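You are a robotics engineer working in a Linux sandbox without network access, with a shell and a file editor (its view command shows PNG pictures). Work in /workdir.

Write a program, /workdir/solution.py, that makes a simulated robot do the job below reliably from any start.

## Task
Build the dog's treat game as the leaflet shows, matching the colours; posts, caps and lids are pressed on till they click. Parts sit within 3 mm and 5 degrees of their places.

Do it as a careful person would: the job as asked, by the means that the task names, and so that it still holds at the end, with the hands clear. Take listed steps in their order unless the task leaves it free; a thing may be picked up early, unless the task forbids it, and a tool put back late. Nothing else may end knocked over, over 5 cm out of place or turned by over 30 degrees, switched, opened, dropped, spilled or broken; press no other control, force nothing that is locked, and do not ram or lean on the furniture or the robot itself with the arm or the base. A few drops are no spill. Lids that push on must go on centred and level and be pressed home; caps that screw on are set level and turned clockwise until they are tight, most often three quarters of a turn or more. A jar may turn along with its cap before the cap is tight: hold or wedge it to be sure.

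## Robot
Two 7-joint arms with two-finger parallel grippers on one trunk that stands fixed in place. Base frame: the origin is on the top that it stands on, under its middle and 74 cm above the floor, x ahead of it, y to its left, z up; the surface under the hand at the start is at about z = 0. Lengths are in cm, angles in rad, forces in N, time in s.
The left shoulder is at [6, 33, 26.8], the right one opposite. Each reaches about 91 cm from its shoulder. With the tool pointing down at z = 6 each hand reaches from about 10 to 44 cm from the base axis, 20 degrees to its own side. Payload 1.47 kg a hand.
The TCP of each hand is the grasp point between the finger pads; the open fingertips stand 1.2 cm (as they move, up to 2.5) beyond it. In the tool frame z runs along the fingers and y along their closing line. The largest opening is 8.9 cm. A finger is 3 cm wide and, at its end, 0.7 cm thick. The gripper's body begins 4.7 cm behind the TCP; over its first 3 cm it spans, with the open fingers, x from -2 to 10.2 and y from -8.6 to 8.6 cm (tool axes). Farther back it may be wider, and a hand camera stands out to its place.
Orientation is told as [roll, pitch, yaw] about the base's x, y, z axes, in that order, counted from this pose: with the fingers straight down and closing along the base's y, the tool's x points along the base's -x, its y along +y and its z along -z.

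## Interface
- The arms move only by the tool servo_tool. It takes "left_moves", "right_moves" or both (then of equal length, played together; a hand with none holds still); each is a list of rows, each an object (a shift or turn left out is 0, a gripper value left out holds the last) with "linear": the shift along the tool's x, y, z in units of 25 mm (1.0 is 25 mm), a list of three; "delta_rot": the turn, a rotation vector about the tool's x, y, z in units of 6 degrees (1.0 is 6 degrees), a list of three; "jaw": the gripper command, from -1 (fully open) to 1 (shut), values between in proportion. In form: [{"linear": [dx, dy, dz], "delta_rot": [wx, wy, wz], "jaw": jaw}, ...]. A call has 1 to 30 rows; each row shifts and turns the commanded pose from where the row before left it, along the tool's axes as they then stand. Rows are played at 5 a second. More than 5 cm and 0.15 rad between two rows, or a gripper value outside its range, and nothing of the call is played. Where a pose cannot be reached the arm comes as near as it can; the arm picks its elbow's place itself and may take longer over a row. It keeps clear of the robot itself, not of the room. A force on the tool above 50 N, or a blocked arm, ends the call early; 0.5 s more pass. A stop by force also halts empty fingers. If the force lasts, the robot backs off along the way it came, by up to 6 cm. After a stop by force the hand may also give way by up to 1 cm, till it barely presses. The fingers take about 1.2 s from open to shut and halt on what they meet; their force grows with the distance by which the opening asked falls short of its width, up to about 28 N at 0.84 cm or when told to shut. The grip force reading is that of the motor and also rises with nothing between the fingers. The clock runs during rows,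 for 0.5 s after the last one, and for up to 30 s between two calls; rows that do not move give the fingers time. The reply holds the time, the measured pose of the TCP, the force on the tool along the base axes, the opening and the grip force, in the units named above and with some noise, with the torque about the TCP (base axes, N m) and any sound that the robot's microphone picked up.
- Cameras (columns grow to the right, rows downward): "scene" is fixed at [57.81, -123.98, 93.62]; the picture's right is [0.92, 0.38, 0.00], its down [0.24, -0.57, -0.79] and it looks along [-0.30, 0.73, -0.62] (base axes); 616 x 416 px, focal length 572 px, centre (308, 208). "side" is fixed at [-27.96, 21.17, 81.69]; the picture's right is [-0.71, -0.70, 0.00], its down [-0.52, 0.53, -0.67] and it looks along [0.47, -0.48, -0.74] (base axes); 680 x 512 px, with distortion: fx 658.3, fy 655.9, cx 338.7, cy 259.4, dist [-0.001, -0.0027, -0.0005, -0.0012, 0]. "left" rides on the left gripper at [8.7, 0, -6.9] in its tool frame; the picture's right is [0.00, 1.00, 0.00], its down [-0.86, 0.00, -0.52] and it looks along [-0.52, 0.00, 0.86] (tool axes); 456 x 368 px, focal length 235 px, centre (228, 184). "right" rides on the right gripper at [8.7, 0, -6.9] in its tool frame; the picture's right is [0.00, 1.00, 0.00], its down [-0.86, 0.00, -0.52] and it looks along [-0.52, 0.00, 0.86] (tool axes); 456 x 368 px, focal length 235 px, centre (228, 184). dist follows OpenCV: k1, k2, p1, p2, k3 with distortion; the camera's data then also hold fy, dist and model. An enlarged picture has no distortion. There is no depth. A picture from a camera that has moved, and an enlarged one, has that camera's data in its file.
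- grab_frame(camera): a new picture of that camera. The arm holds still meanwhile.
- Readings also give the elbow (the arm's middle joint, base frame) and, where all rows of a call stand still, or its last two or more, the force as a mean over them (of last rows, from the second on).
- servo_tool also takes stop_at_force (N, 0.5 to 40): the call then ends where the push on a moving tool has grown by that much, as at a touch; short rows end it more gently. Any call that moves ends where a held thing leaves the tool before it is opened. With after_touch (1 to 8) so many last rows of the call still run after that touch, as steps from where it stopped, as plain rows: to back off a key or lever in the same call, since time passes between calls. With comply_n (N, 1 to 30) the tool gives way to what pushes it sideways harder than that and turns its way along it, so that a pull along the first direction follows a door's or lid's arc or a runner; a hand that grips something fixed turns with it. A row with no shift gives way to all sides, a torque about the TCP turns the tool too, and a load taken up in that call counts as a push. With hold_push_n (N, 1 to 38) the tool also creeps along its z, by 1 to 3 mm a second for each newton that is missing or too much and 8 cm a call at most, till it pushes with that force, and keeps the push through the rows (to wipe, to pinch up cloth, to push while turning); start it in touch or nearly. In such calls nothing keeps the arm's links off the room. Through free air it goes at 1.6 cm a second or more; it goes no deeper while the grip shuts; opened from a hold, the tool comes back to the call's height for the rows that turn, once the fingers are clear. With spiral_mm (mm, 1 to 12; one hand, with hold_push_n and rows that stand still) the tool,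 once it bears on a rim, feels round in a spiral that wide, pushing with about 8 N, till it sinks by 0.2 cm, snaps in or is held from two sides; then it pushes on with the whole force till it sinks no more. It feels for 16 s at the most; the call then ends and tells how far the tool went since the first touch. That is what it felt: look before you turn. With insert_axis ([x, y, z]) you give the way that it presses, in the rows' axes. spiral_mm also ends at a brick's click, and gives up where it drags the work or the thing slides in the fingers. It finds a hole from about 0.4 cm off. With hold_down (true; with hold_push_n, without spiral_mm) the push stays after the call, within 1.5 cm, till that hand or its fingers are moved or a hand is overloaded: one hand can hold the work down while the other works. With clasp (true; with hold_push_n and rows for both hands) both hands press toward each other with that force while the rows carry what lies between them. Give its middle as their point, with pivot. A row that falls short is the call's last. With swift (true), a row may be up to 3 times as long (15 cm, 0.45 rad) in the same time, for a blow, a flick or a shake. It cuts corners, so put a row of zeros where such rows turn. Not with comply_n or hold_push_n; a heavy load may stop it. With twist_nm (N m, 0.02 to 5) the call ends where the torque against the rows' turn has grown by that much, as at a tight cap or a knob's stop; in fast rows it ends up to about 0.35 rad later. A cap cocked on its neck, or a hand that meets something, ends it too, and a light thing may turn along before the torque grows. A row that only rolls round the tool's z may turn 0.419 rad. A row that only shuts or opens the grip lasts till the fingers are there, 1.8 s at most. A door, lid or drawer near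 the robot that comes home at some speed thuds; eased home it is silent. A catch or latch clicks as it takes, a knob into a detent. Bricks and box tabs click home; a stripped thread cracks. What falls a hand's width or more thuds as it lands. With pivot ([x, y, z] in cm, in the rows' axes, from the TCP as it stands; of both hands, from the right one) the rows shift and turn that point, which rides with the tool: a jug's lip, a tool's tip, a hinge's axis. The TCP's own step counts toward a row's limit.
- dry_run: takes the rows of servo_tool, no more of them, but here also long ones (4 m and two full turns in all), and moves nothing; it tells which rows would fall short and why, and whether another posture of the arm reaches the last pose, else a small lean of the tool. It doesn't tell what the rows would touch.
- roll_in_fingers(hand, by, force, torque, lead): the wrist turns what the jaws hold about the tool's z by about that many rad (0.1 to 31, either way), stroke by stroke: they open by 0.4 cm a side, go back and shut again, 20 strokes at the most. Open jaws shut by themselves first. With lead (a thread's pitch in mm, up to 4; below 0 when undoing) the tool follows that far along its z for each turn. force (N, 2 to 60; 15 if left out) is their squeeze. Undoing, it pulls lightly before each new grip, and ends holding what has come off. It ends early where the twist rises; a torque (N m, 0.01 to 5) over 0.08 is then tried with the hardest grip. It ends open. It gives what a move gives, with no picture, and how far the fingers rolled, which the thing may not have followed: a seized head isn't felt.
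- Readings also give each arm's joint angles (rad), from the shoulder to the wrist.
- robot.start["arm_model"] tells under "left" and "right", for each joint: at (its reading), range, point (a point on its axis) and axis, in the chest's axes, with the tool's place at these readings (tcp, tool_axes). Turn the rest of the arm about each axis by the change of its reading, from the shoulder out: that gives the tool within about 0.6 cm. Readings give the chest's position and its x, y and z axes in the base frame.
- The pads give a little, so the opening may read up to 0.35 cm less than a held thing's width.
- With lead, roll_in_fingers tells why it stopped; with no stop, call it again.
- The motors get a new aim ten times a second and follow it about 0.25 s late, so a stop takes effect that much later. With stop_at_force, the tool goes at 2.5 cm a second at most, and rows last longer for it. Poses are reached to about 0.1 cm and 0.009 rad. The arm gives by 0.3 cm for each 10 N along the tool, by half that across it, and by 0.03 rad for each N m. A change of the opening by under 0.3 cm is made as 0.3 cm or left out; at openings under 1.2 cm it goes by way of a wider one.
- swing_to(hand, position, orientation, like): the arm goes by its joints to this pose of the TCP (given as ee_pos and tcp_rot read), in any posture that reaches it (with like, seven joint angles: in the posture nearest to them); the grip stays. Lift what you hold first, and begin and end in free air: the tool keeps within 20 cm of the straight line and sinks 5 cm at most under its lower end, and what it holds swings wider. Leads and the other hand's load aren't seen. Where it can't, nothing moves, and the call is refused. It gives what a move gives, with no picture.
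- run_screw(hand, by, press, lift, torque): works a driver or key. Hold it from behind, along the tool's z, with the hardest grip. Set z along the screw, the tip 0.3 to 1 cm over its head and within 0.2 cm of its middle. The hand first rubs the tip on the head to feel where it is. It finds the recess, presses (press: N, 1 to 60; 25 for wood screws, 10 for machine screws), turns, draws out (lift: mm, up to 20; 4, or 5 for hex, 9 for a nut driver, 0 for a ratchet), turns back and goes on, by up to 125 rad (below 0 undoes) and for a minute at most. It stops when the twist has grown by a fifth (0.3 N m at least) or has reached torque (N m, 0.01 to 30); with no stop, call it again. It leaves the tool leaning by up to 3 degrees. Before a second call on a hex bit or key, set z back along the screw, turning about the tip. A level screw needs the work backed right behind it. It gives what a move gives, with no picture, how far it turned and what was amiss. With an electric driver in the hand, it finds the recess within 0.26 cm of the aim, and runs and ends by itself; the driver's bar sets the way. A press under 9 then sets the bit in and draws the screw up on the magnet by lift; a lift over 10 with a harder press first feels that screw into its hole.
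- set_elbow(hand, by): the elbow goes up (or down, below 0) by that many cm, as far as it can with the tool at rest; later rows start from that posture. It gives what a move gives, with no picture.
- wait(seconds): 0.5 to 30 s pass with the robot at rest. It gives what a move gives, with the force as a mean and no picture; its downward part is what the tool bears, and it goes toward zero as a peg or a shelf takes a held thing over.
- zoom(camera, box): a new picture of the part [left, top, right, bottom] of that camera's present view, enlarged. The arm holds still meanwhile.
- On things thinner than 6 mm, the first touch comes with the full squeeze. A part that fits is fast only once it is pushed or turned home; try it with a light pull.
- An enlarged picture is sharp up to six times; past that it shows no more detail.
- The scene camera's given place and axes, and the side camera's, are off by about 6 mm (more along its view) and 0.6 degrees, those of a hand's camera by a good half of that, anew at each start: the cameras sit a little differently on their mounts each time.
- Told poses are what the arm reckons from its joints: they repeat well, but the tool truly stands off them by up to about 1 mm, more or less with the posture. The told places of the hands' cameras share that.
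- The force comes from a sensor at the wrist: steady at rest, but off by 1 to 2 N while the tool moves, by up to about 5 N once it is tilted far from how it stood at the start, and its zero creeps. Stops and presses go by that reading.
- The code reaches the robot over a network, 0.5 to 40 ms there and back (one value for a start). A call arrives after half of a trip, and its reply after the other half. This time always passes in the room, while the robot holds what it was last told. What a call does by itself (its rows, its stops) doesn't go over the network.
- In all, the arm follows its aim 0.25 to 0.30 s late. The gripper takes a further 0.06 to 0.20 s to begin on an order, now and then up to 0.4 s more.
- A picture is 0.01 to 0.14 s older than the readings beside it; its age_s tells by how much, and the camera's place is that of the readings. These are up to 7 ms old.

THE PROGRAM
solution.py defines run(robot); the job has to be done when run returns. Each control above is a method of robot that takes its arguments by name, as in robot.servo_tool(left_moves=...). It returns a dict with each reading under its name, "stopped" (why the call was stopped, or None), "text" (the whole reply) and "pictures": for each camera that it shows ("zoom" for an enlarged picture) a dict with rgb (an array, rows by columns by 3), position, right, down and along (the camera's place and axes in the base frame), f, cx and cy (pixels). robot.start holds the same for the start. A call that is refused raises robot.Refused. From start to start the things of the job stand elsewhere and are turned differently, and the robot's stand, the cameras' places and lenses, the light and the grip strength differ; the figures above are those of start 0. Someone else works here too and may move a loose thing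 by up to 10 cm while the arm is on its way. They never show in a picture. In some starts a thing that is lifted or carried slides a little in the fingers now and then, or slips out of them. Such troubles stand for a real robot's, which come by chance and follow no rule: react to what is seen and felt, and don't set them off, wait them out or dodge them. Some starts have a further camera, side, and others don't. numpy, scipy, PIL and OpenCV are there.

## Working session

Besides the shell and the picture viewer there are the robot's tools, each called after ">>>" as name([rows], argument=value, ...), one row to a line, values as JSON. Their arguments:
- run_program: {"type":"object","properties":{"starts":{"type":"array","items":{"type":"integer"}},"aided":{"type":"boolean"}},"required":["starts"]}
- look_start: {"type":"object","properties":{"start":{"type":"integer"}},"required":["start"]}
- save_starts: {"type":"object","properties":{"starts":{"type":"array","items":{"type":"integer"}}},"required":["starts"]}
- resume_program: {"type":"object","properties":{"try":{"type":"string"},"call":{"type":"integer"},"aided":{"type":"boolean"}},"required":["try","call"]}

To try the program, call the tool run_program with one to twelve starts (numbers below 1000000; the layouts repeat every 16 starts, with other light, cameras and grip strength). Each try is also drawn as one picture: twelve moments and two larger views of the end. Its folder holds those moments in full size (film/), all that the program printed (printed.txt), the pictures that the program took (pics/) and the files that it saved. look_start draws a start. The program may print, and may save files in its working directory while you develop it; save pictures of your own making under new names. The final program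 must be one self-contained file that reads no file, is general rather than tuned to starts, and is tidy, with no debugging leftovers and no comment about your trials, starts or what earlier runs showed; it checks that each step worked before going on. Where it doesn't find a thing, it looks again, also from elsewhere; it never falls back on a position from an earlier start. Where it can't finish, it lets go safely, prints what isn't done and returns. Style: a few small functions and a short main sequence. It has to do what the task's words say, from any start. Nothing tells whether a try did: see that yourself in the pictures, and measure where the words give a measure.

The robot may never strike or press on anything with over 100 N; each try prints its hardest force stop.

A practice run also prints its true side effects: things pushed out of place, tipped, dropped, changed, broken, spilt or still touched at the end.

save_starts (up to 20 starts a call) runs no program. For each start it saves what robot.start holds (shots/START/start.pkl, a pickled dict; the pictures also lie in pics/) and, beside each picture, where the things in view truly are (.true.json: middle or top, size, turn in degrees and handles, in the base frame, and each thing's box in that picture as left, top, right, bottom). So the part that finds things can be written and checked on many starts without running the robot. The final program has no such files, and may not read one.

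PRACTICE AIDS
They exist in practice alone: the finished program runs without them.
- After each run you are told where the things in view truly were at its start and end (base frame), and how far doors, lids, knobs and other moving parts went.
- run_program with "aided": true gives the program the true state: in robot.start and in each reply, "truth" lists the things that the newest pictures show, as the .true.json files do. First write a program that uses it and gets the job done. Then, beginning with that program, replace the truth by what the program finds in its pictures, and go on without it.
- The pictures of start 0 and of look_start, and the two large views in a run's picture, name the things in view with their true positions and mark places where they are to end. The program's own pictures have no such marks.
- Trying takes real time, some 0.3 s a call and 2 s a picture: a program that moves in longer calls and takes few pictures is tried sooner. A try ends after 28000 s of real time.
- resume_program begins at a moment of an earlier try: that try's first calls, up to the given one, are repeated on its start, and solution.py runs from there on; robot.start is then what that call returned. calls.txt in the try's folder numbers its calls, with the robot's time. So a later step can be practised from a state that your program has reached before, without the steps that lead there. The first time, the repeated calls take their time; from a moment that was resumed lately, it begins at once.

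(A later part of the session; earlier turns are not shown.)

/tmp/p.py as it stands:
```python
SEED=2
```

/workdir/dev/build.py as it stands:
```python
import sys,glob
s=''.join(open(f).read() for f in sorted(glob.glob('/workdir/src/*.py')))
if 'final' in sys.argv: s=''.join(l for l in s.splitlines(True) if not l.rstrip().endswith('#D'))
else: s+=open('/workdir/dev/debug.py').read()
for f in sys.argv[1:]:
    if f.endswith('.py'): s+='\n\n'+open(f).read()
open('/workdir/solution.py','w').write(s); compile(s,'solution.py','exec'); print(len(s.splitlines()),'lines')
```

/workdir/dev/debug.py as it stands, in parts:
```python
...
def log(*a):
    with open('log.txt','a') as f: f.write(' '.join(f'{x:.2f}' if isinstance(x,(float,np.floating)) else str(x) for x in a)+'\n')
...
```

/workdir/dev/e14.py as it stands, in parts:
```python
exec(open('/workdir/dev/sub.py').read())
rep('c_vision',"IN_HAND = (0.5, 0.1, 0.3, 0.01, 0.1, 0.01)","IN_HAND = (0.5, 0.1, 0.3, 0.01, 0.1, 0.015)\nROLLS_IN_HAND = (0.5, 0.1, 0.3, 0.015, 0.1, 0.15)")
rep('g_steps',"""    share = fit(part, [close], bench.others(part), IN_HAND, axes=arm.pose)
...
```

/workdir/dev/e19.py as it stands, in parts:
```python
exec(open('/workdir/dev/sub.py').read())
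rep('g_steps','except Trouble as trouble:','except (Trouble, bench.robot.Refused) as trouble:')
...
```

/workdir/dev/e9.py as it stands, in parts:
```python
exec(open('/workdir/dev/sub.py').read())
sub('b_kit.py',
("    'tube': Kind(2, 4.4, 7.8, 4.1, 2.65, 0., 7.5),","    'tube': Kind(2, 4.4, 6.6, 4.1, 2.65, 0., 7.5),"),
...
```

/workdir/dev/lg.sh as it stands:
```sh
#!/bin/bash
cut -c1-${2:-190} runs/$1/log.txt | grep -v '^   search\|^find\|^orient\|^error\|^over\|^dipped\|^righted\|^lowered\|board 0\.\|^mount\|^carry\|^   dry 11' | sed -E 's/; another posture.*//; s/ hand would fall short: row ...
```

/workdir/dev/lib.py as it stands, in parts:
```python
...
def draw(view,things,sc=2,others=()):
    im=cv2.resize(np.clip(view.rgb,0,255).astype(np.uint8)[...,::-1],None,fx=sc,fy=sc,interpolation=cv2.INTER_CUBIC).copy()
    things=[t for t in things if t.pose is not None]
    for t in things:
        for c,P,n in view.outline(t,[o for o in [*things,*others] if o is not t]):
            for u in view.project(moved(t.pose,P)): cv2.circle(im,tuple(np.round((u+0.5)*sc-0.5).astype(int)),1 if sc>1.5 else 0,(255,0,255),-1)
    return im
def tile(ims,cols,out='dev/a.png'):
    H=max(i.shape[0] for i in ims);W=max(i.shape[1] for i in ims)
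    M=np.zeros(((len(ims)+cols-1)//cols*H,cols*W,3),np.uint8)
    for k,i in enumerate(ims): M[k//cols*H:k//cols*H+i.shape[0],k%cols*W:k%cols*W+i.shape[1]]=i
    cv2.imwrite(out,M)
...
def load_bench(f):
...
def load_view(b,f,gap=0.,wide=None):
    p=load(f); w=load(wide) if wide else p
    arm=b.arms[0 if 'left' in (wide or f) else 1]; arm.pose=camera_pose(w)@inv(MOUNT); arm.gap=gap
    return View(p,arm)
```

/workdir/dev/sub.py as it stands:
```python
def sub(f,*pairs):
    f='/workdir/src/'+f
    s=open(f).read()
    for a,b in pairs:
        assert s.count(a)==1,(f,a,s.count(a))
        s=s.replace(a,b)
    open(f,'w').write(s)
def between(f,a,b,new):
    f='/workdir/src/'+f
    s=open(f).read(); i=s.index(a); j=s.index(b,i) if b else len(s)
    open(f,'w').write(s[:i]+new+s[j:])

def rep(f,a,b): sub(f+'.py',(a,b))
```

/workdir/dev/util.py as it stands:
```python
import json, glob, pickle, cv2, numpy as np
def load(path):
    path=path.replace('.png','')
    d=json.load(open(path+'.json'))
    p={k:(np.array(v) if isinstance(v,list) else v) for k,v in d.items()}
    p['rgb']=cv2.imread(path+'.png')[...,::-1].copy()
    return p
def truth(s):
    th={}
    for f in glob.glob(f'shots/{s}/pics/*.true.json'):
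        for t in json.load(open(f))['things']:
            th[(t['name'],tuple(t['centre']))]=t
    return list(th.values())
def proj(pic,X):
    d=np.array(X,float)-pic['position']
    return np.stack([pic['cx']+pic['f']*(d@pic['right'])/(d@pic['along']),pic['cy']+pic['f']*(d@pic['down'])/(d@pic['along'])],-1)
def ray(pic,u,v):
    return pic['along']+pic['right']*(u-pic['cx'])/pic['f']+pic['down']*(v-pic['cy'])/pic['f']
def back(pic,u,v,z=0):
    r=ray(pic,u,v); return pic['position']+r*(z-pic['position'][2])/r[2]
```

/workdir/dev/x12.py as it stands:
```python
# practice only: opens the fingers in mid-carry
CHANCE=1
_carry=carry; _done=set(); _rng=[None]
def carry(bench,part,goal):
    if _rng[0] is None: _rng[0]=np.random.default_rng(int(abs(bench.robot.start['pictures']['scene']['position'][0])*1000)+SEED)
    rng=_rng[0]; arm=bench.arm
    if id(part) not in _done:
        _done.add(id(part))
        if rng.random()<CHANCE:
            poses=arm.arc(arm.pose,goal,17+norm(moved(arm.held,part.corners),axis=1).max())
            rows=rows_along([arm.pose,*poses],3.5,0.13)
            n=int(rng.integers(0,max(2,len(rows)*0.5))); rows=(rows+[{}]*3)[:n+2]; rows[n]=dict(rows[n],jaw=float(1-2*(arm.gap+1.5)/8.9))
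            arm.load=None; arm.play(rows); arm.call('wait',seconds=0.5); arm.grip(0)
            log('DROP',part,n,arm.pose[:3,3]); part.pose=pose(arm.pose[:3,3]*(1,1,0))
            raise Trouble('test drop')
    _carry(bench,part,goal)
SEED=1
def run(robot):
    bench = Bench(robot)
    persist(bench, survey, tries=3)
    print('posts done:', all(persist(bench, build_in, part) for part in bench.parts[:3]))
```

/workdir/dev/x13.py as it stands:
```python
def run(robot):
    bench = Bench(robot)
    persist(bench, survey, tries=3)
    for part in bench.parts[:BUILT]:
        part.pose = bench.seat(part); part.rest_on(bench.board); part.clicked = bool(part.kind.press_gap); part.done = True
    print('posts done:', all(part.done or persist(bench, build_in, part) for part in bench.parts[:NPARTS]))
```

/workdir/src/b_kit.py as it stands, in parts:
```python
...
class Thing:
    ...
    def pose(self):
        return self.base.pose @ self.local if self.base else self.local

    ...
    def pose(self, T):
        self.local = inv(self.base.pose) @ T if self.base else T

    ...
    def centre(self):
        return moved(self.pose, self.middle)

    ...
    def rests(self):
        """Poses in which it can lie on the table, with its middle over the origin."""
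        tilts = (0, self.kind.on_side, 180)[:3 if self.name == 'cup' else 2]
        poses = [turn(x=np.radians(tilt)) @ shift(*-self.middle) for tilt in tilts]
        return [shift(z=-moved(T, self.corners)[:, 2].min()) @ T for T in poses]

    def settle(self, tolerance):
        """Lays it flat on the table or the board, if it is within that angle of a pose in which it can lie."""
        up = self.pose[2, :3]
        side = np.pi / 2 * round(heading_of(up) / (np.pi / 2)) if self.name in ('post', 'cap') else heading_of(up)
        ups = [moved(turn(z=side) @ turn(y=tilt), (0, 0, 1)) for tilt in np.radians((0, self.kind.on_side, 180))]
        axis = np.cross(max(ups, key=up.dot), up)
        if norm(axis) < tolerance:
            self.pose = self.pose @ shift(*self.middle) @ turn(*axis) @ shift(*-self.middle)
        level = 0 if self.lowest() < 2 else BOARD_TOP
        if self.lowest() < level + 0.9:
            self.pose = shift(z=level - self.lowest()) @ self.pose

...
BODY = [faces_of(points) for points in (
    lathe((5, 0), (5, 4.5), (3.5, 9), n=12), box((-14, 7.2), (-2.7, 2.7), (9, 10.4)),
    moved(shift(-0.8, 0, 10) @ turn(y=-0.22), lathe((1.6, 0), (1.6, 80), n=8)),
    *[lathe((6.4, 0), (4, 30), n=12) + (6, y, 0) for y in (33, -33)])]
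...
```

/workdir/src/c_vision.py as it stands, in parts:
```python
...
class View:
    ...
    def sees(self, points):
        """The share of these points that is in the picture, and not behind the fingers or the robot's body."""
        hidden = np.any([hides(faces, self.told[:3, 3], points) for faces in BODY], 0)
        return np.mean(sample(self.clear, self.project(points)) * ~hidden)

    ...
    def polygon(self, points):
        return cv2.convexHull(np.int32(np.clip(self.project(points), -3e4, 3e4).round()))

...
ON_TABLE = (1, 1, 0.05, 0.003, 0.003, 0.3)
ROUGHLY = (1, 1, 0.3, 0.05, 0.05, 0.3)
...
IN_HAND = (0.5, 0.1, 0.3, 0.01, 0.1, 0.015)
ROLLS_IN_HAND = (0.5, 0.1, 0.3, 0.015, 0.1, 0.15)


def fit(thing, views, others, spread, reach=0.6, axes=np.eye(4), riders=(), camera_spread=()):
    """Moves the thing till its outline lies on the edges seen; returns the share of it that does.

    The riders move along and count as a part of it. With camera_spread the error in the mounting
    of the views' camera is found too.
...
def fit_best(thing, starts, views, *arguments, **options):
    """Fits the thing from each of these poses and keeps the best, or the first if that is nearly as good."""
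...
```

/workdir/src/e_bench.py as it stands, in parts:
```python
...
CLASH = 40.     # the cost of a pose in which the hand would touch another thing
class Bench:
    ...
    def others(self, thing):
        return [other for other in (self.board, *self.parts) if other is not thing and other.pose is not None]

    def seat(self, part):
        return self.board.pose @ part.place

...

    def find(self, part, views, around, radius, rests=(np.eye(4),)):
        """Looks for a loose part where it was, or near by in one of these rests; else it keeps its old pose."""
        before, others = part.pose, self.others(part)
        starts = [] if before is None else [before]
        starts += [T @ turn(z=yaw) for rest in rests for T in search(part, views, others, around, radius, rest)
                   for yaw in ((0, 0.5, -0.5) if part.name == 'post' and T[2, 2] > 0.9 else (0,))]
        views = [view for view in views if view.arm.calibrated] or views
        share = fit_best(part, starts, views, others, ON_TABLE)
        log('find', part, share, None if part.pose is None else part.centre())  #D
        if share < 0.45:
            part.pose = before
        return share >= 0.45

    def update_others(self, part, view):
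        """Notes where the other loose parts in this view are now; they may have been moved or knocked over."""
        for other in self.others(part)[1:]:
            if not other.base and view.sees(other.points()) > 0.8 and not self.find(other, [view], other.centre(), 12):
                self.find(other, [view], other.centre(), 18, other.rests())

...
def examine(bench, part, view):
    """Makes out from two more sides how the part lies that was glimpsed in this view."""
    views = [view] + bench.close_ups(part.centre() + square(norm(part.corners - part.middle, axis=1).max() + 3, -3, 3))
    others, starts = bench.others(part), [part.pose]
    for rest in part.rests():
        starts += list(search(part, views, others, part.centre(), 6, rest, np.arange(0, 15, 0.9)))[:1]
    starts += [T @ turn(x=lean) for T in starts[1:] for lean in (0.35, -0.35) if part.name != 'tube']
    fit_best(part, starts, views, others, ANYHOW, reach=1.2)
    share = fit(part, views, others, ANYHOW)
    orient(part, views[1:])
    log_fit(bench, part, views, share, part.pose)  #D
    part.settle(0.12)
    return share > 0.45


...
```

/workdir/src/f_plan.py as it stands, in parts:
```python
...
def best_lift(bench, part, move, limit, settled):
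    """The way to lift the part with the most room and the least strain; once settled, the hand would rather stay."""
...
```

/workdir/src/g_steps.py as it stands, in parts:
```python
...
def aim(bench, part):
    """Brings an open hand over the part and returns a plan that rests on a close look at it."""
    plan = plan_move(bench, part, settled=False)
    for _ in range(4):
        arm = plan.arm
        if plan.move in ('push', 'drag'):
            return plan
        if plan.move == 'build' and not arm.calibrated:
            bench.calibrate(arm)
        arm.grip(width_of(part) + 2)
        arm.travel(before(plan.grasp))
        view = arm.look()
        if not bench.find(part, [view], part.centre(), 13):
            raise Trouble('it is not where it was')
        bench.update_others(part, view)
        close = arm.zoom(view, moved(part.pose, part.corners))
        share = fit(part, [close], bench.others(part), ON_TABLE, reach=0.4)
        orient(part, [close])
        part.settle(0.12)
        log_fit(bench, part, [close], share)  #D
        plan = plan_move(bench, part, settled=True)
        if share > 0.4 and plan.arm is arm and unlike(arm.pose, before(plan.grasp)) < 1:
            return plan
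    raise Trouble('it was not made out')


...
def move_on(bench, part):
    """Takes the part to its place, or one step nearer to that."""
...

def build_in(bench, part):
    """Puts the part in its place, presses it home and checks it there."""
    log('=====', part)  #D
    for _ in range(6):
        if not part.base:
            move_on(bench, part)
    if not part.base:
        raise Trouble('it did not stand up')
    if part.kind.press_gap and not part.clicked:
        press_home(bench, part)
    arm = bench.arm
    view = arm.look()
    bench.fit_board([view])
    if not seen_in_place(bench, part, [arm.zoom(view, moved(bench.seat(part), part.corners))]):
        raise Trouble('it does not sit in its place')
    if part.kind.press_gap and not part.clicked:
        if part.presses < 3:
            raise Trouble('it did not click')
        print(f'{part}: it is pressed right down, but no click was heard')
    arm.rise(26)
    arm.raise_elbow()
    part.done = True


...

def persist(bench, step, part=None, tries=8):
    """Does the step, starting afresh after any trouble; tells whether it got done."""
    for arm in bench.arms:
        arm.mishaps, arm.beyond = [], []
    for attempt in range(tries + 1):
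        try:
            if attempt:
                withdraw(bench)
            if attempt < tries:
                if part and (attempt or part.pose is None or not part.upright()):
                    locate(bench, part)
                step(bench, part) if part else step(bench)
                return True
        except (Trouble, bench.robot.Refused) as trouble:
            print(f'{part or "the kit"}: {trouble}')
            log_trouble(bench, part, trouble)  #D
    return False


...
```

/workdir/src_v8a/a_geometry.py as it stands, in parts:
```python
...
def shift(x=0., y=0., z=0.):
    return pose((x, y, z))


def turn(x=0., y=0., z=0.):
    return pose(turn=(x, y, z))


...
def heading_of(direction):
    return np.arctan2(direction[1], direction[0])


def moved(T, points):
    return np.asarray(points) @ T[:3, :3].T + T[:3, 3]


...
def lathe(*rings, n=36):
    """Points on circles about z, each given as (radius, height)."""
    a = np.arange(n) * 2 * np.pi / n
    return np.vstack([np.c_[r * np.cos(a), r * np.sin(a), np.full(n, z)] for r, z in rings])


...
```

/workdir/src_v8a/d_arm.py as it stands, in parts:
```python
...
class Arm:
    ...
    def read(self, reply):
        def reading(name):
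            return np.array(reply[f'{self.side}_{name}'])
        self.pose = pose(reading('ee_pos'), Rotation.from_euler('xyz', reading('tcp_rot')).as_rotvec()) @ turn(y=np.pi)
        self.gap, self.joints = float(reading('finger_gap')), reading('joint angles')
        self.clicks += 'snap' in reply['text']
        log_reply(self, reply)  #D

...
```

```bash
cd /workdir && cat > /tmp/e1.py <<'EOF'
exec(open('/workdir/dev/sub.py').read())
between('b_kit.py','    def settle(self, tolerance):','        level = 0 if','''    def lean(self):
        """The turn, in its own frame, that would lay it flat."""
        up = self.pose[2, :3]
        side = np.pi / 2 * round(heading_of(up) / (np.pi / 2)) if self.name in ('post', 'cap') else heading_of(up)
        ups = [moved(turn(z=side) @ turn(y=tilt), (0, 0, 1)) for tilt in np.radians((0, self.kind.on_side, 180))]
        return np.cross(max(ups, key=up.dot), up)

    def settle(self, tolerance=0.12):
        """Lays it flat on the table or the board, if it is within that angle of lying so."""
        if norm(self.lean()) < tolerance:
            self.pose = self.pose @ shift(*self.middle) @ turn(*self.lean()) @ shift(*-self.middle)
''')
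rep('c_vision','''ROLLS_IN_HAND = (0.5, 0.1, 0.3, 0.015, 0.1, 0.15)
''','''ROLLS_IN_HAND = (0.5, 0.1, 0.3, 0.015, 0.1, 0.15)


def at_rest(part):
    """The spread for a loose part; it is wider if the part leans on something."""
    return ROUGHLY if part.pose is not None and norm(part.lean()) > 0.1 else ON_TABLE
''')
rep('e_bench','''rests=(np.eye(4),)):''','''rests=(np.eye(4),), least=0.45):''')
rep('e_bench','''        share = fit_best(part, starts, views, others, ON_TABLE)
        log('find', part, share, None if part.pose is None else part.centre())  #D
        if share < 0.45:
            part.pose = before
        return share >= 0.45
''','''        share = fit_best(part, starts, views, others, at_rest(part))
        log('find', part, share, None if part.pose is None else part.centre())  #D
        if share < least:
            part.pose = before
        return share >= least
''')
rep('e_bench','''18, other.rests())''','''18, other.rests(), least=0.75)''')
rep('e_bench','''    part.settle(0.12)''','''    part.settle()''')
rep('g_steps','''        part.settle(0.12)''','''        part.settle()''')
rep('g_steps','''share = fit(part, [close], bench.others(part), ON_TABLE, reach=0.4)''','''share = fit(part, [close], bench.others(part), at_rest(part), reach=0.4)''')
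rep('g_steps','''def build_in(bench, part):
    """Puts the part in its place, presses it home and checks it there."""
    log('=====', part)  #D
    for _ in range(6):
        if not part.base:
            move_on(bench, part)
''','''def make_room(bench, part):
    """If the part cannot go straight to its place, first builds in its neighbours of the same step that can."""
    def ready(part):
        return not part.base and best_lift(bench, part, 'build', CLASH, settled=False)

    for other in bench.others(part):
        if other.name == part.name and other is not part:
            now, then = (norm((T[:3, 3] - part.centre())[:2]) for T in (other.pose, bench.seat(other)))
            if now < 16 < then and not ready(part) and ready(other):
                persist(bench, build_in, other)


def build_in(bench, part):
    """Puts the part in its place, presses it home and checks it there."""
    log('=====', part)  #D
    if not part.base:
        make_room(bench, part)
    for _ in range(6):
        if not part.base:
            move_on(bench, part)
''')
rep('g_steps',''' and other is not part:
            now''',''':
            now''')
rep('g_steps','''tries=8)''','''tries=12)''')
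EOF
python3 /tmp/e1.py; grep -n "113.2 s\|630.4 s" runs/053_start12/calls.txt runs/053_start14/calls.txt; grep "DROP yellow" -A1 runs/053_start5/log.txt
```

```text
runs/053_start12/calls.txt:71:71 113.2 s servo_tool
runs/053_start14/calls.txt:398:398 630.4 s servo_tool
DROP yellow post 3 [12.76 -8.46 28.61]
TROUBLE 4 t=461.6 yellow post test drop
```

```bash
cd /workdir && echo "BUILT=0; NPARTS=3" > /tmp/p.py; python3 dev/build.py dev/x13.py /tmp/p.py
```

```text
1538 lines
```

>>> resume_program(try="053_start12", call=71, aided=true)

```text
start 12: the program ran to its end; ended at 362 s after 161 calls; force stops 0; side effects: none; picture: runs/054_start12/film.png
truly, at the start (base frame, cm): treat game board middle [24.1, -23.1, 1.4], turned -79.0 degrees; green cup middle [30.7, -44.8, 2.3], turned 97.0 degrees; green cup middle [31.8, -56.4, 2.3], turned 90.0 degrees; green cup middle [42.1, -64.8, 2.3], turned 105.0 degrees; treat tube middle [21.9, -48.2, 5.0], turned -98.0 degrees; treat tube middle [13.6, -63.8, 5.0], turned -114.0 degrees; red post middle [10.1, 0.3, 6.0], turned -111.0 degrees; red post cap middle [24.1, 13.1, 1.0], turned -93.0 degrees; yellow post middle [17.0, 8.7, 6.0], turned -114.0 degrees; yellow post cap middle [29.3, 3.2, 1.0], turned -63.0 degrees; blue post middle [17.6, -0.8, 6.0], turned -77.0 degrees; blue post cap middle [39.2, -9.8, 1.0], turned -109.0 degrees; orange lid middle [47.8, -3.0, 0.8], turned 78.0 degrees; orange lid middle [37.2, 14.5, 0.8], turned 83.0 degrees; leaflet middle [56.4, -37.3, 13.3], turned -107.0 degrees
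truly, at the end (base frame, cm): treat game board middle [24.2, -23.0, 1.4], turned -79.0 degrees; green cup middle [30.7, -44.8, 2.3], turned 97.0 degrees; green cup middle [31.8, -56.4, 2.3], turned 90.0 degrees; green cup middle [42.1, -64.8, 2.3], turned 105.0 degrees; treat tube middle [21.9, -48.2, 5.0], turned -98.0 degrees; treat tube middle [13.6, -63.8, 5.0], turned -114.0 degrees; red post middle [26.3, -12.8, 6.9], turned 101.0 degrees; red post cap middle [24.1, 13.1, 1.0], turned -93.0 degrees; yellow post middle [28.1, -22.2, 6.9], turned -79.0 degrees; yellow post cap middle [29.3, 3.2, 1.0], turned -63.0 degrees; blue post middle [29.9, -31.7, 6.9], turned -79.0 degrees; blue post cap middle [39.2, -9.8, 1.0], turned -109.0 degrees; orange lid middle [47.8, -3.0, 0.8], turned 78.0 degrees; orange lid middle [37.2, 14.5, 0.8], turned 83.0 degrees; leaflet middle [56.4, -37.3, 13.3], turned -107.0 degrees
posts done: True
```

```bash
cd /workdir && dev/lg.sh 054_start12 150 | grep "=====\|^plan\|TROUBLE\|pressed"
```

```text
===== red post
===== yellow post
plan yellow post right 0.36 build [43.08 1.31 11.45 -0.2 0. -0. ] [24.52 0.45 12.34 1.31 -0. -0. ]
plan yellow post right -9.65 build [43.11 1.31 11.43 -0.17 -0. 0. ] [24.52 0.45 12.34 1.31 -0. -0. ]
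pressed 22 0.06 1
===== blue post
plan blue post right 1.22 build [34.08 1.22 11.44 -0.96 -0. 0. ] [24. 0.06 12.38 -1.43 -0. -0. ]
plan blue post right -9.46 build [34.2 1.23 11.43 -0.98 -0. 0. ] [24. 0.05 12.38 0.14 -0. -0. ]
pressed 22 0.05 1
plan red post right 0.23 build [33.07 1.33 11.34 0.9 -0. -0. ] [28.61 0.78 12.32 -0.59 -0. -0. ]
plan red post right -9.77 build [32.99 1.33 11.43 0.9 -0. -0. ] [28.61 0.78 12.32 -0.59 -0. -0. ]
pressed 22 0.14 1
```

```bash
cd /workdir && cp -r src src_v8b && python3 - <<'EOF'
s=open('dev/x12.py').read()
s=s[:s.index('SEED=1')].replace("rng.random()<CHANCE","rng.random()<CHANCE[part.name]").replace("len(rows)*0.5","len(rows)").replace("CHANCE=1","CHANCE=dict(post=0.15,tube=0.5,cap=0.35,lid=0.4,cup=0.35)")
open('dev/x14.py','w').write(s)
EOF
echo "SEED=3" > /tmp/p.py; python3 dev/build.py dev/x14.py /tmp/p.py
```

```text
1548 lines
```

>>> run_program(starts=[3,4,7,8,11,12,15,50], aided=true)

```text
start 3: the program ran to its end; ended at 859 s after 550 calls; force stops 0; side effects: none; picture: runs/055_start3/film.png
truly, at the start (base frame, cm): treat game board middle [45.2, -0.8, 1.4], turned -178.0 degrees; green cup middle [22.8, -10.5, 2.3], turned 19.0 degrees; green cup middle [20.9, -0.6, 2.3], turned 19.0 degrees; green cup middle [5.1, 9.0, 2.3], turned -20.0 degrees; treat tube middle [22.2, 13.1, 5.0], turned 158.0 degrees; treat tube middle [12.1, 20.8, 5.0], turned 178.0 degrees; red post middle [69.6, 23.4, 6.0], turned -176.0 degrees; red post cap middle [71.7, 12.4, 1.0], turned -146.0 degrees; yellow post middle [79.2, 10.2, 6.0], turned 150.0 degrees; yellow post cap middle [79.0, 3.6, 1.0], turned 159.0 degrees; blue post middle [61.4, 17.6, 6.0], turned 154.0 degrees; blue post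 cap middle [65.3, 5.8, 1.0], turned 179.0 degrees; orange lid middle [69.0, -0.8, 0.8], turned -6.0 degrees; orange lid middle [79.7, -6.1, 0.8], turned -12.0 degrees; leaflet middle [55.3, -25.9, 13.3], turned -167.0 degrees
truly, at the end (base frame, cm): treat game board middle [45.2, -0.7, 1.4], turned -178.0 degrees; green cup middle [22.8, -10.5, 2.3], turned 19.0 degrees; green cup middle [20.9, -0.6, 2.3], turned 19.0 degrees; green cup middle [5.1, 9.0, 2.3], turned -20.0 degrees; treat tube middle [50.1, -4.5, 9.1], turned -178.0 degrees; treat tube middle [12.1, 20.8, 5.0], turned 178.0 degrees; red post middle [54.9, -4.4, 6.9], turned -178.0 degrees; red post cap middle [71.7, 12.4, 1.0], turned -146.0 degrees; yellow post middle [45.3, -4.7, 6.9], turned -178.0 degrees; yellow post cap middle [79.0, 3.6, 1.0], turned 159.0 degrees; blue post middle [35.7, -5.1, 6.9], turned -178.0 degrees; blue post cap middle [65.3, 5.8, 1.0], turned 179.0 degrees; orange lid middle [69.0, -0.8, 0.8], turned -6.0 degrees; orange lid middle [79.7, -6.1, 0.8], turned -12.0 degrees
tube: it is not where it was
tube: it is not where it was
tube: it is not where it was
tube: it is not where it was
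tube: it is not where it was
tube: it is not where it was
tube: it is not where it was
tube: it is not where it was
tube: it is not where it was
tube: it is not where it was
tube: it is not where it was
tube: it is not where it was
Not done: tube, red cap, yellow cap, blue cap, orange lid, orange lid, green cup, green cup, green cup

start 4: the program ran to its end; ended at 2380 s after 1451 calls; force stops 0; side effects: none; picture: runs/055_start4/film.png
truly, at the start (base frame, cm): treat game board middle [25.8, -26.7, 1.4], turned -81.0 degrees; green cup middle [37.3, -48.9, 2.3], turned 88.0 degrees; green cup middle [29.9, -55.5, 2.3], turned 114.0 degrees; green cup middle [24.7, -64.4, 2.3], turned 61.0 degrees; treat tube middle [17.4, -49.6, 5.0], turned -98.0 degrees; treat tube middle [14.2, -62.4, 5.0], turned -99.0 degrees; red post middle [12.4, 8.0, 6.0], turned -100.0 degrees; red post cap middle [17.8, 0.6, 1.0], turned -62.0 degrees; yellow post middle [10.2, -5.2, 6.0], turned -94.0 degrees; yellow post cap middle [16.3, -6.3, 1.0], turned -71.0 degrees; blue post middle [10.3, -10.4, 6.0], turned -86.0 degrees; blue post cap middle [34.3, -6.1, 1.0], turned -54.0 degrees; orange lid middle [27.3, 5.4, 0.8], turned 71.0 degrees; orange lid middle [39.3, 1.0, 0.8], turned 81.0 degrees; leaflet middle [57.6, -24.0, 13.3], turned -82.0 degrees
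truly, at the end (base frame, cm): treat game board middle [25.8, -26.6, 1.4], turned -81.0 degrees; green cup middle [23.1, -36.7, 4.2], turned -15.0 degrees; green cup middle [21.6, -27.3, 4.2], turned 79.0 degrees; green cup middle [20.0, -17.8, 4.2], turned 142.0 degrees; treat tube middle [30.4, -30.8, 9.1], turned -81.0 degrees; treat tube middle [29.0, -21.3, 9.1], turned 99.0 degrees; red post middle [28.2, -16.5, 6.9], turned -81.0 degrees; red post cap middle [28.2, -16.5, 12.7], turned 99.0 degrees; yellow post middle [29.7, -25.9, 6.9], turned -81.0 degrees; yellow post cap middle [29.7, -25.9, 12.7], turned -81.0 degrees; blue post middle [31.2, -35.4, 6.9], turned -81.0 degrees; blue post cap middle [31.2, -35.4, 12.7], turned -171.0 degrees; orange lid middle [29.0, -21.3, 13.8], turned 100.0 degrees; orange lid middle [30.5, -30.8, 13.8], turned -5.0 degrees
tube: test drop
red cap: test drop
orange lid: test drop
orange lid: it did not stand up
orange lid: the left hand fell short of its aim
green cup: test drop
green cup: stopped in row 4 (right hand): the force on the tool changed by as much as was asked; the commanded pose now lies on the row's line, as far along as the tool got
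green cup: test drop
green cup: it slipped out of the fingers
The game is built.

start 7: the program ran to its end; ended at 2623 s after 1579 calls; force stops 0; side effects: none; picture: runs/055_start7/film.png
truly, at the start (base frame, cm): treat game board middle [24.6, -23.3, 1.4], turned -103.0 degrees; green cup middle [33.8, -45.8, 2.3], turned 106.0 degrees; green cup middle [22.3, -47.2, 2.3], turned 97.0 degrees; green cup middle [39.9, -58.5, 2.3], turned 108.0 degrees; treat tube middle [14.1, -49.5, 5.0], turned -105.0 degrees; treat tube middle [21.9, -62.7, 5.0], turned -78.0 degrees; red post middle [12.3, 11.4, 6.0], turned -73.0 degrees; red post cap middle [23.7, 15.0, 1.0], turned -122.0 degrees; yellow post middle [11.7, 2.5, 6.0], turned -120.0 degrees; yellow post cap middle [41.4, -5.9, 1.0], turned -70.0 degrees; blue post middle [21.4, -2.9, 6.0], turned -90.0 degrees; blue post cap middle [29.1, -0.6, 1.0], turned -88.0 degrees; orange lid middle [43.2, 2.1, 0.8], turned 85.0 degrees; orange lid middle [33.4, 10.6, 0.8], turned 118.0 degrees; leaflet middle [59.7, -24.2, 13.3], turned -93.0 degrees
truly, at the end (base frame, cm): treat game board middle [25.2, -23.5, 1.4], turned -101.0 degrees; green cup middle [20.9, -22.5, 4.2], turned -107.0 degrees; green cup middle [19.0, -32.0, 4.2], turned 89.0 degrees; green cup middle [22.8, -13.2, 4.2], turned 127.0 degrees; treat tube middle [28.2, -29.1, 9.1], turned -101.0 degrees; treat tube middle [30.1, -19.7, 9.1], turned -101.0 degrees; red post middle [31.0, -14.9, 6.9], turned -101.0 degrees; red post cap middle [31.0, -14.9, 12.7], turned -101.0 degrees; yellow post middle [29.1, -24.3, 6.9], turned 79.0 degrees; yellow post cap middle [29.1, -24.3, 12.7], turned -102.0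 degrees; blue post middle [27.2, -33.7, 6.9], turned -102.0 degrees; blue post cap middle [27.2, -33.7, 12.7], turned 168.0 degrees; orange lid middle [28.1, -29.1, 13.8], turned 125.0 degrees; orange lid middle [30.1, -19.7, 13.8], turned -170.0 degrees
tube: test drop
tube: test drop
blue cap: test drop
blue cap: it slipped out of the fingers
orange lid: test drop
green cup: test drop
green cup: it slipped out of the fingers
green cup: test drop
green cup: no hand can move it
green cup: stopped in row 4 (right hand): the force on the tool changed by as much as was asked; the commanded pose now lies on the row's line, as far along as the tool got
green cup: stopped in row 3 (right hand): the force on the tool changed by as much as was asked; the commanded pose now lies on the row's line, as far along as the tool got
green cup: it slipped out of the fingers
The game is built.

start 8: the program ran to its end; ended at 1683 s after 1055 calls; force stops 0; side effects: none; picture: runs/055_start8/film.png
truly, at the start (base frame, cm): treat game board middle [33.7, -28.7, 1.4], turned -82.0 degrees; green cup middle [36.4, -49.2, 2.3], turned 66.0 degrees; green cup middle [27.5, -59.3, 2.3], turned 87.0 degrees; green cup middle [40.4, -69.9, 2.3], turned 67.0 degrees; treat tube middle [16.1, -47.7, 5.0], turned -77.0 degrees; treat tube middle [17.1, -66.2, 5.0], turned -73.0 degrees; red post middle [18.1, 9.3, 6.0], turned -126.0 degrees; red post cap middle [26.8, 10.2, 1.0], turned -113.0 degrees; yellow post middle [19.6, -1.5, 6.0], turned -72.0 degrees; yellow post cap middle [31.8, 1.9, 1.0], turned -71.0 degrees; blue post middle [19.6, -8.9, 6.0], turned -110.0 degrees; blue post cap middle [31.1, -8.4, 1.0], turned -93.0 degrees; orange lid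 middle [39.3, -5.9, 0.8], turned 95.0 degrees; orange lid middle [42.4, 8.1, 0.8], turned 99.0 degrees; leaflet middle [60.8, -19.7, 13.3], turned -78.0 degrees
truly, at the end (base frame, cm): treat game board middle [19.4, -17.6, 1.4], turned -85.0 degrees; green cup middle [36.4, -49.2, 2.3], turned 66.0 degrees; green cup middle [27.5, -59.3, 2.3], turned 87.0 degrees; green cup middle [40.4, -69.9, 2.3], turned 67.0 degrees; treat tube middle [23.7, -22.0, 9.1], turned 95.0 degrees; treat tube middle [23.0, -12.6, 9.1], turned 95.0 degrees; red post middle [22.5, -7.7, 6.9], turned 95.0 degrees; red post cap middle [22.5, -7.7, 12.7], turned -85.0 degrees; yellow post middle [23.4, -17.2, 6.9], turned -85.0 degrees; yellow post cap middle [44.4, -0.8, 1.0], turned -5.0 degrees; blue post middle [24.2, -26.8, 6.9], turned 95.0 degrees; blue post cap middle [31.6, -3.0, 1.0], turned -105.0 degrees; orange lid middle [39.3, -5.9, 0.8], turned 95.0 degrees; orange lid middle [42.4, 8.1, 0.8], turned 99.0 degrees
tube: test drop
tube: it is not where it was
yellow cap: test drop
yellow cap: stopped in row 3 (right hand): the force on the tool changed by as much as was asked; the commanded pose now lies on the row's line, as far along as the tool got
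yellow cap: stopped in row 4 (right hand): the force on the tool changed by as much as was asked; the commanded pose now lies on the row's line, as far along as the tool got
yellow cap: stopped in row 4 (right hand): the force on the tool changed by as much as was asked; the commanded pose now lies on the row's line, as far along as the tool got
yellow cap: stopped in row 3 (right hand): the force on the tool changed by as much as was asked; the commanded pose now lies on the row's line, as far along as the tool got
yellow cap: stopped in row 4 (right hand): the force on the tool changed by as much as was asked; the commanded pose now lies on the row's line, as far along as the tool got
yellow cap: stopped in row 3 (right hand): the force on the tool changed by as much as was asked; the commanded pose now lies on the row's line, as far along as the tool got
yellow cap: stopped in row 4 (right hand): the force on the tool changed by as much as was asked; the commanded pose now lies on the row's line, as far along as the tool got
yellow cap: stopped in row 3 (right hand): the force on the tool changed by as much as was asked; the commanded pose now lies on the row's line, as far along as the tool got
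yellow cap: stopped in row 4 (right hand): the force on the tool changed by as much as was asked; the commanded pose now lies on the row's line, as far along as the tool got
yellow cap: it did not stand up
yellow cap: it is not where it was
Not done: yellow cap, blue cap, orange lid, orange lid, green cup, green cup, green cup

start 11: the program ran to its end; ended at 1029 s after 701 calls; force stops 0; side effects: none; picture: runs/055_start11/film.png
truly, at the start (base frame, cm): treat game board middle [34.3, -27.8, 1.4], turned -108.0 degrees; green cup middle [34.6, -50.6, 2.3], turned 75.0 degrees; green cup middle [41.5, -59.5, 2.3], turned 76.0 degrees; green cup middle [32.6, -66.1, 2.3], turned 120.0 degrees; treat tube middle [15.4, -53.4, 5.0], turned -89.0 degrees; treat tube middle [24.2, -56.1, 5.0], turned -108.0 degrees; red post middle [16.9, 5.4, 6.0], turned -124.0 degrees; red post cap middle [27.2, 9.2, 1.0], turned -119.0 degrees; yellow post middle [12.2, -1.4, 6.0], turned -55.0 degrees; yellow post cap middle [34.5, 2.4, 1.0], turned -99.0 degrees; blue post middle [24.5, -4.9, 6.0], turned -54.0 degrees; blue post cap middle [31.9, -5.1, 1.0], turned -71.0 degrees; orange lid middle [42.9, -5.5, 0.8], turned 79.0 degrees; orange lid middle [52.2, 4.2, 0.8], turned 125.0 degrees; leaflet middle [62.4, -28.8, 13.3], turned -96.0 degrees
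truly, at the end (base frame, cm): treat game board middle [34.2, -27.7, 1.4], turned -108.0 degrees; green cup middle [27.2, -35.5, 4.2], turned -69.0 degrees; green cup middle [33.0, -17.1, 4.2], turned -118.0 degrees; green cup middle [30.1, -26.3, 4.2], turned -63.0 degrees; treat tube middle [36.6, -33.5, 9.1], turned 72.0 degrees; treat tube middle [39.4, -24.4, 9.1], turned 72.0 degrees; red post middle [41.0, -19.8, 6.9], turned -108.0 degrees; red post cap middle [41.0, -19.8, 12.7], turned -108.0 degrees; yellow post middle [38.0, -28.9, 6.9], turned -108.0 degrees; yellow post cap middle [38.0, -28.9, 12.7], turned -108.0 degrees; blue post middle [35.1, -38.0, 6.9], turned -108.0 degrees; blue post cap middle [35.1, -38.0, 12.7], turned -18.0 degrees; orange lid middle [39.4, -24.4, 13.8], turned 106.0 degrees; orange lid middle [36.6, -33.5, 13.8], turned 171.0 degrees
yellow post: test drop
tube: test drop
yellow cap: test drop
The game is built.

start 12: the program ran to its end; ended at 1727 s after 1051 calls; force stops 0; side effects: none; picture: runs/055_start12/film.png
truly, at the start (base frame, cm): treat game board middle [24.1, -23.1, 1.4], turned -79.0 degrees; green cup middle [30.7, -44.8, 2.3], turned 97.0 degrees; green cup middle [31.8, -56.4, 2.3], turned 90.0 degrees; green cup middle [42.1, -64.8, 2.3], turned 105.0 degrees; treat tube middle [21.9, -48.2, 5.0], turned -98.0 degrees; treat tube middle [13.6, -63.8, 5.0], turned -114.0 degrees; red post middle [10.1, 0.3, 6.0], turned -111.0 degrees; red post cap middle [24.1, 13.1, 1.0], turned -93.0 degrees; yellow post middle [17.0, 8.7, 6.0], turned -114.0 degrees; yellow post cap middle [29.3, 3.2, 1.0], turned -63.0 degrees; blue post middle [17.6, -0.8, 6.0], turned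 -77.0 degrees; blue post cap middle [39.2, -9.8, 1.0], turned -109.0 degrees; orange lid middle [47.8, -3.0, 0.8], turned 78.0 degrees; orange lid middle [37.2, 14.5, 0.8], turned 83.0 degrees; leaflet middle [56.4, -37.3, 13.3], turned -107.0 degrees
truly, at the end (base frame, cm): treat game board middle [24.3, -23.1, 1.4], turned -79.0 degrees; green cup middle [20.1, -24.1, 4.2], turned 13.0 degrees; green cup middle [18.2, -14.4, 4.2], turned -1.0 degrees; green cup middle [21.9, -33.4, 4.2], turned -138.0 degrees; treat tube middle [29.1, -27.1, 9.1], turned 101.0 degrees; treat tube middle [27.3, -17.6, 9.1], turned -79.0 degrees; red post middle [26.4, -13.0, 6.9], turned 101.0 degrees; red post cap middle [26.4, -13.0, 12.7], turned -79.0 degrees; yellow post middle [28.2, -22.4, 6.9], turned -80.0 degrees; yellow post cap middle [28.1, -22.4, 12.8], turned 10.0 degrees; blue post middle [30.0, -31.8, 6.9], turned 101.0 degrees; blue post cap middle [30.0, -31.8, 12.8], turned -79.0 degrees; orange lid middle [27.3, -17.6, 13.8], turned 150.0 degrees; orange lid middle [29.1, -27.2, 13.8], turned -139.0 degrees
blue cap: it is not where it was
orange lid: test drop
green cup: test drop
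green cup: test drop
green cup: no hand can move it
green cup: it is not where it was
The game is built.

start 15: the program ran to its end; ended at 1083 s after 673 calls; force stops 0; side effects: none; picture: runs/055_start15/film.png
truly, at the start (base frame, cm): treat game board middle [29.7, -25.7, 1.4], turned -78.0 degrees; green cup middle [32.1, -47.4, 2.3], turned 110.0 degrees; green cup middle [31.1, -55.3, 2.3], turned 81.0 degrees; green cup middle [32.8, -65.3, 2.3], turned 114.0 degrees; treat tube middle [20.0, -50.1, 5.0], turned -108.0 degrees; treat tube middle [8.4, -62.7, 5.0], turned -126.0 degrees; red post middle [18.8, 14.9, 6.0], turned -56.0 degrees; red post cap middle [16.2, 4.5, 1.0], turned -98.0 degrees; yellow post middle [14.0, -8.1, 6.0], turned -114.0 degrees; yellow post cap middle [27.0, 7.1, 1.0], turned -86.0 degrees; blue post middle [22.3, -5.2, 6.0], turned -111.0 degrees; blue post cap middle [26.6, 0.8, 1.0], turned -86.0 degrees; orange lid middle [43.2, -2.1, 0.8], turned 79.0 degrees; orange lid middle [33.2, 11.1, 0.8], turned 91.0 degrees; leaflet middle [54.2, -29.4, 13.3], turned -95.0 degrees
truly, at the end (base frame, cm): treat game board middle [29.8, -25.6, 1.4], turned -78.0 degrees; green cup middle [32.1, -47.4, 2.3], turned 110.0 degrees; green cup middle [31.1, -55.3, 2.3], turned 81.0 degrees; green cup middle [32.8, -65.3, 2.3], turned 114.0 degrees; treat tube middle [34.1, -30.3, 7.7], turned 31.0 degrees; treat tube middle [8.4, -62.7, 5.0], turned -126.0 degrees; red post middle [31.7, -15.4, 6.9], turned -78.0 degrees; red post cap middle [16.2, 4.5, 1.0], turned -98.0 degrees; yellow post middle [33.7, -24.8, 6.9], turned 102.0 degrees; yellow post cap middle [27.0, 7.1, 1.0], turned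 -86.0 degrees; blue post middle [35.8, -34.2, 6.9], turned -78.0 degrees; blue post cap middle [26.6, 0.8, 1.0], turned -86.0 degrees; orange lid middle [43.8, 0.1, 0.8], turned 84.0 degrees; orange lid middle [33.2, 11.1, 0.8], turned 91.0 degrees
blue post: test drop
blue post: the left hand fell short of its aim
tube: test drop
tube: stopped in row 4 (right hand): the force on the tool changed by as much as was asked; the commanded pose now lies on the row's line, as far along as the tool got
tube: stopped in row 4 (right hand): the force on the tool changed by as much as was asked; the commanded pose now lies on the row's line, as far along as the tool got
tube: stopped in row 4 (right hand): the force on the tool changed by as much as was asked; the commanded pose now lies on the row's line, as far along as the tool got
tube: stopped in row 4 (right hand): the force on the tool changed by as much as was asked; the commanded pose now lies on the row's line, as far along as the tool got
tube: stopped in row 3 (right hand): the force on the tool changed by as much as was asked; the commanded pose now lies on the row's line, as far along as the tool got
tube: stopped in row 2 (right hand): the force on the tool changed by as much as was asked; the commanded pose now lies on the row's line, as far along as the tool got
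tube: stopped in row 4 (right hand): the force on the tool changed by as much as was asked; the commanded pose now lies on the row's line, as far along as the tool got
tube: stopped in row 4 (right hand): the force on the tool changed by as much as was asked; the commanded pose now lies on the row's line, as far along as the tool got
tube: stopped in row 2 (right hand): the force on the tool changed by as much as was asked; the commanded pose now lies on the row's line, as far along as the tool got
tube: stopped in row 3 (right hand): the force on the tool changed by as much as was asked; the commanded pose now lies on the row's line, as far along as the tool got
tube: stopped in row 4 (right hand): the force on the tool changed by as much as was asked; the commanded pose now lies on the row's line, as far along as the tool got
Not done: tube, tube, red cap, yellow cap, blue cap, orange lid, orange lid, green cup, green cup, green cup

start 50: the program ran to its end; ended at 1374 s after 913 calls; force stops 0; side effects: none; picture: runs/055_start50/film.png
truly, at the start (base frame, cm): treat game board middle [27.7, -22.5, 1.4], turned -83.0 degrees; green cup middle [22.8, -48.1, 2.3], turned 89.0 degrees; green cup middle [40.2, -56.3, 2.3], turned 123.0 degrees; green cup middle [34.4, -65.0, 2.3], turned 92.0 degrees; treat tube middle [14.2, -46.1, 5.0], turned -98.0 degrees; treat tube middle [17.2, -61.5, 5.0], turned -114.0 degrees; red post middle [8.6, 5.0, 6.0], turned -65.0 degrees; red post cap middle [26.1, 14.6, 1.0], turned -114.0 degrees; yellow post middle [12.9, -5.1, 6.0], turned -69.0 degrees; yellow post cap middle [25.6, 7.9, 1.0], turned -66.0 degrees; blue post middle [9.9, -11.3, 6.0], turned -129.0 degrees; blue post cap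 middle [18.9, -0.9, 1.0], turned -62.0 degrees; orange lid middle [30.9, -1.8, 0.8], turned 94.0 degrees; orange lid middle [35.7, 13.8, 0.8], turned 70.0 degrees; leaflet middle [56.6, -22.7, 13.3], turned -97.0 degrees
truly, at the end (base frame, cm): treat game board middle [27.7, -22.6, 1.4], turned -83.0 degrees; green cup middle [23.3, -23.0, 4.2], turned -92.0 degrees; green cup middle [22.2, -13.4, 4.2], turned -66.0 degrees; green cup middle [24.5, -32.6, 4.2], turned -1.0 degrees; treat tube middle [32.3, -27.0, 9.1], turned -83.0 degrees; treat tube middle [31.1, -17.5, 9.1], turned 97.0 degrees; red post middle [30.5, -12.6, 6.9], turned -83.0 degrees; red post cap middle [30.5, -12.6, 12.7], turned -82.0 degrees; yellow post middle [31.6, -22.1, 6.9], turned -83.0 degrees; yellow post cap middle [31.6, -22.1, 12.7], turned 97.0 degrees; blue post middle [32.8, -31.6, 6.9], turned 97.0 degrees; blue post cap middle [32.8, -31.6, 12.7], turned -173.0 degrees; orange lid middle [31.1, -17.5, 13.8], turned 55.0 degrees; orange lid middle [32.3, -27.0, 13.8], turned 107.0 degrees
yellow cap: test drop
orange lid: test drop
orange lid: it was not made out in the hand
orange lid: it is not where it was
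orange lid: the left hand fell short of its aim
The game is built.
```

```bash
cd /workdir && cut -c1-170 runs/055_start3/log.txt | awk '/===== tube/{n++} n>=2' | head -24; head -24 runs/055_start3/log.txt | grep tube; grep -A8 "===== tube" $(ls -d runs/03[5-8]_start*/log.txt | while read f; do s=${f#*start}; s=${s%/*}; [ $((s%16)) = 3 ] && echo $f; done | tail -1) | cut -c1-170 | tail -9
```

```text
===== tube
plan tube left 5.74 build [13.91 -1.08  9.32 -2.11 -0.38  0.23] [50.97 -0.84 13.4   0.88  0.34 -0.29]
   search tube 0.62
find tube 0.40 [12.12 20.79  5.04]
TROUBLE 1 t=343.6 tube it is not where it was
fit#27 t=359.7 board 0.91 [45.12 -0.77  1.47] -177.92
   search tube 0.45
   search tube 0.51
   search tube 0.64
   search tube 0.64
orient tube [0. 0. 0. 0.]
fit#28 t=377.3 tube 0.71 [12.1  20.77  5.02] -2.23 [12.09 20.78  0.02][ 0.17  0.1  -2.23]
    truth treat tube [ 0.   -0.03  0.02] 0 0
   search green cup 0.62
find green cup 1.00 [20.99 -0.61  2.21]
   search green cup 0.62
find green cup 0.98 [5.15 8.97 2.27]
error tube [-27.42  26.72  -4.12] [ 0.02 -0.11 -4.31]
===== tube
plan tube left 5.70 build [13.91 -1.08  9.31 -2.1  -0.39  0.23] [50.96 -0.84 13.38  0.88  0.34 -0.29]
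   search tube 0.62
find tube 0.39 [12.13 20.8   5.03]
TROUBLE 2 t=388.9 tube it is not where it was
fit#29 t=405.5 board 0.91 [45.12 -0.76  1.47] -177.89
   search tube 0.76
find tube 0.69 [22.17 13.07  5.03]
   search tube 0.60
find tube 0.68 [12.11 20.82  5.03]
```

```bash
cd /workdir && for f in runs/0*_start*/log.txt; do s=${f#*start}; s=${s%/*}; if [ $((s%16)) = 3 ]; then echo $f $(grep -A3 "^plan tube left.*\[1[34]\." $f | grep "find tube" | head -2); fi; done | tail -8; cat > dev/t45.py <<'EOF'
exec(open('/workdir/dev/lib.py').read())
b,p,_=load_bench('runs/055_start3/trouble1.pkl')
n=[int(l.split()[0]) for l in open('runs/055_start3/calls.txt') if 'grab' in l and float(l.split()[1])<344][-1]
f=min(glob.glob('runs/055_start3/pics/*left.png'),key=lambda f:abs(int(f.split('/')[-1].split('_')[0])-n-0.9)); print(f)
v=load_view(b,f,6.4)
print(v.sees(moved(p.pose,p.corners)), fit(p,[v],b.others(p),ON_TABLE))
im=draw(v,[p],2)
for s in (lathe((6.4, 0), (4, 30), n=12) + (6, 33, 0),): cv2.polylines(im,[v.polygon(s)*2],True,(0,255,255),1)
B=BODY[:]; BODY[:]=B[:1]; print(v.sees(moved(p.pose,p.corners)), fit(p,[v],b.others(p),ON_TABLE))
tile([im,draw(v,[p],2)],2)
EOF
python3 dev/t45.py
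```

```text
runs/014_start3/log.txt
runs/017_start3/log.txt
runs/018_start3/log.txt
runs/020_start51/log.txt find tube 0.61 [12.15 20.86 4.99]
runs/024_start67/log.txt find tube 0.47 [12.16 20.86 5.04] find tube 0.24 [17.26 27.41 3.1 ]
runs/034_start83/log.txt find tube 0.47 [12.09 20.82 5.04]
runs/039_start4003/log.txt find tube 0.63 [12.11 20.82 5.02]
runs/055_start3/log.txt find tube 0.40 [12.12 20.79 5.04] find tube 0.39 [12.13 20.8 5.03]
runs/055_start3/pics/231_left.png
0.5778646 0.628158844765343
0.575434 0.631768953068592
```

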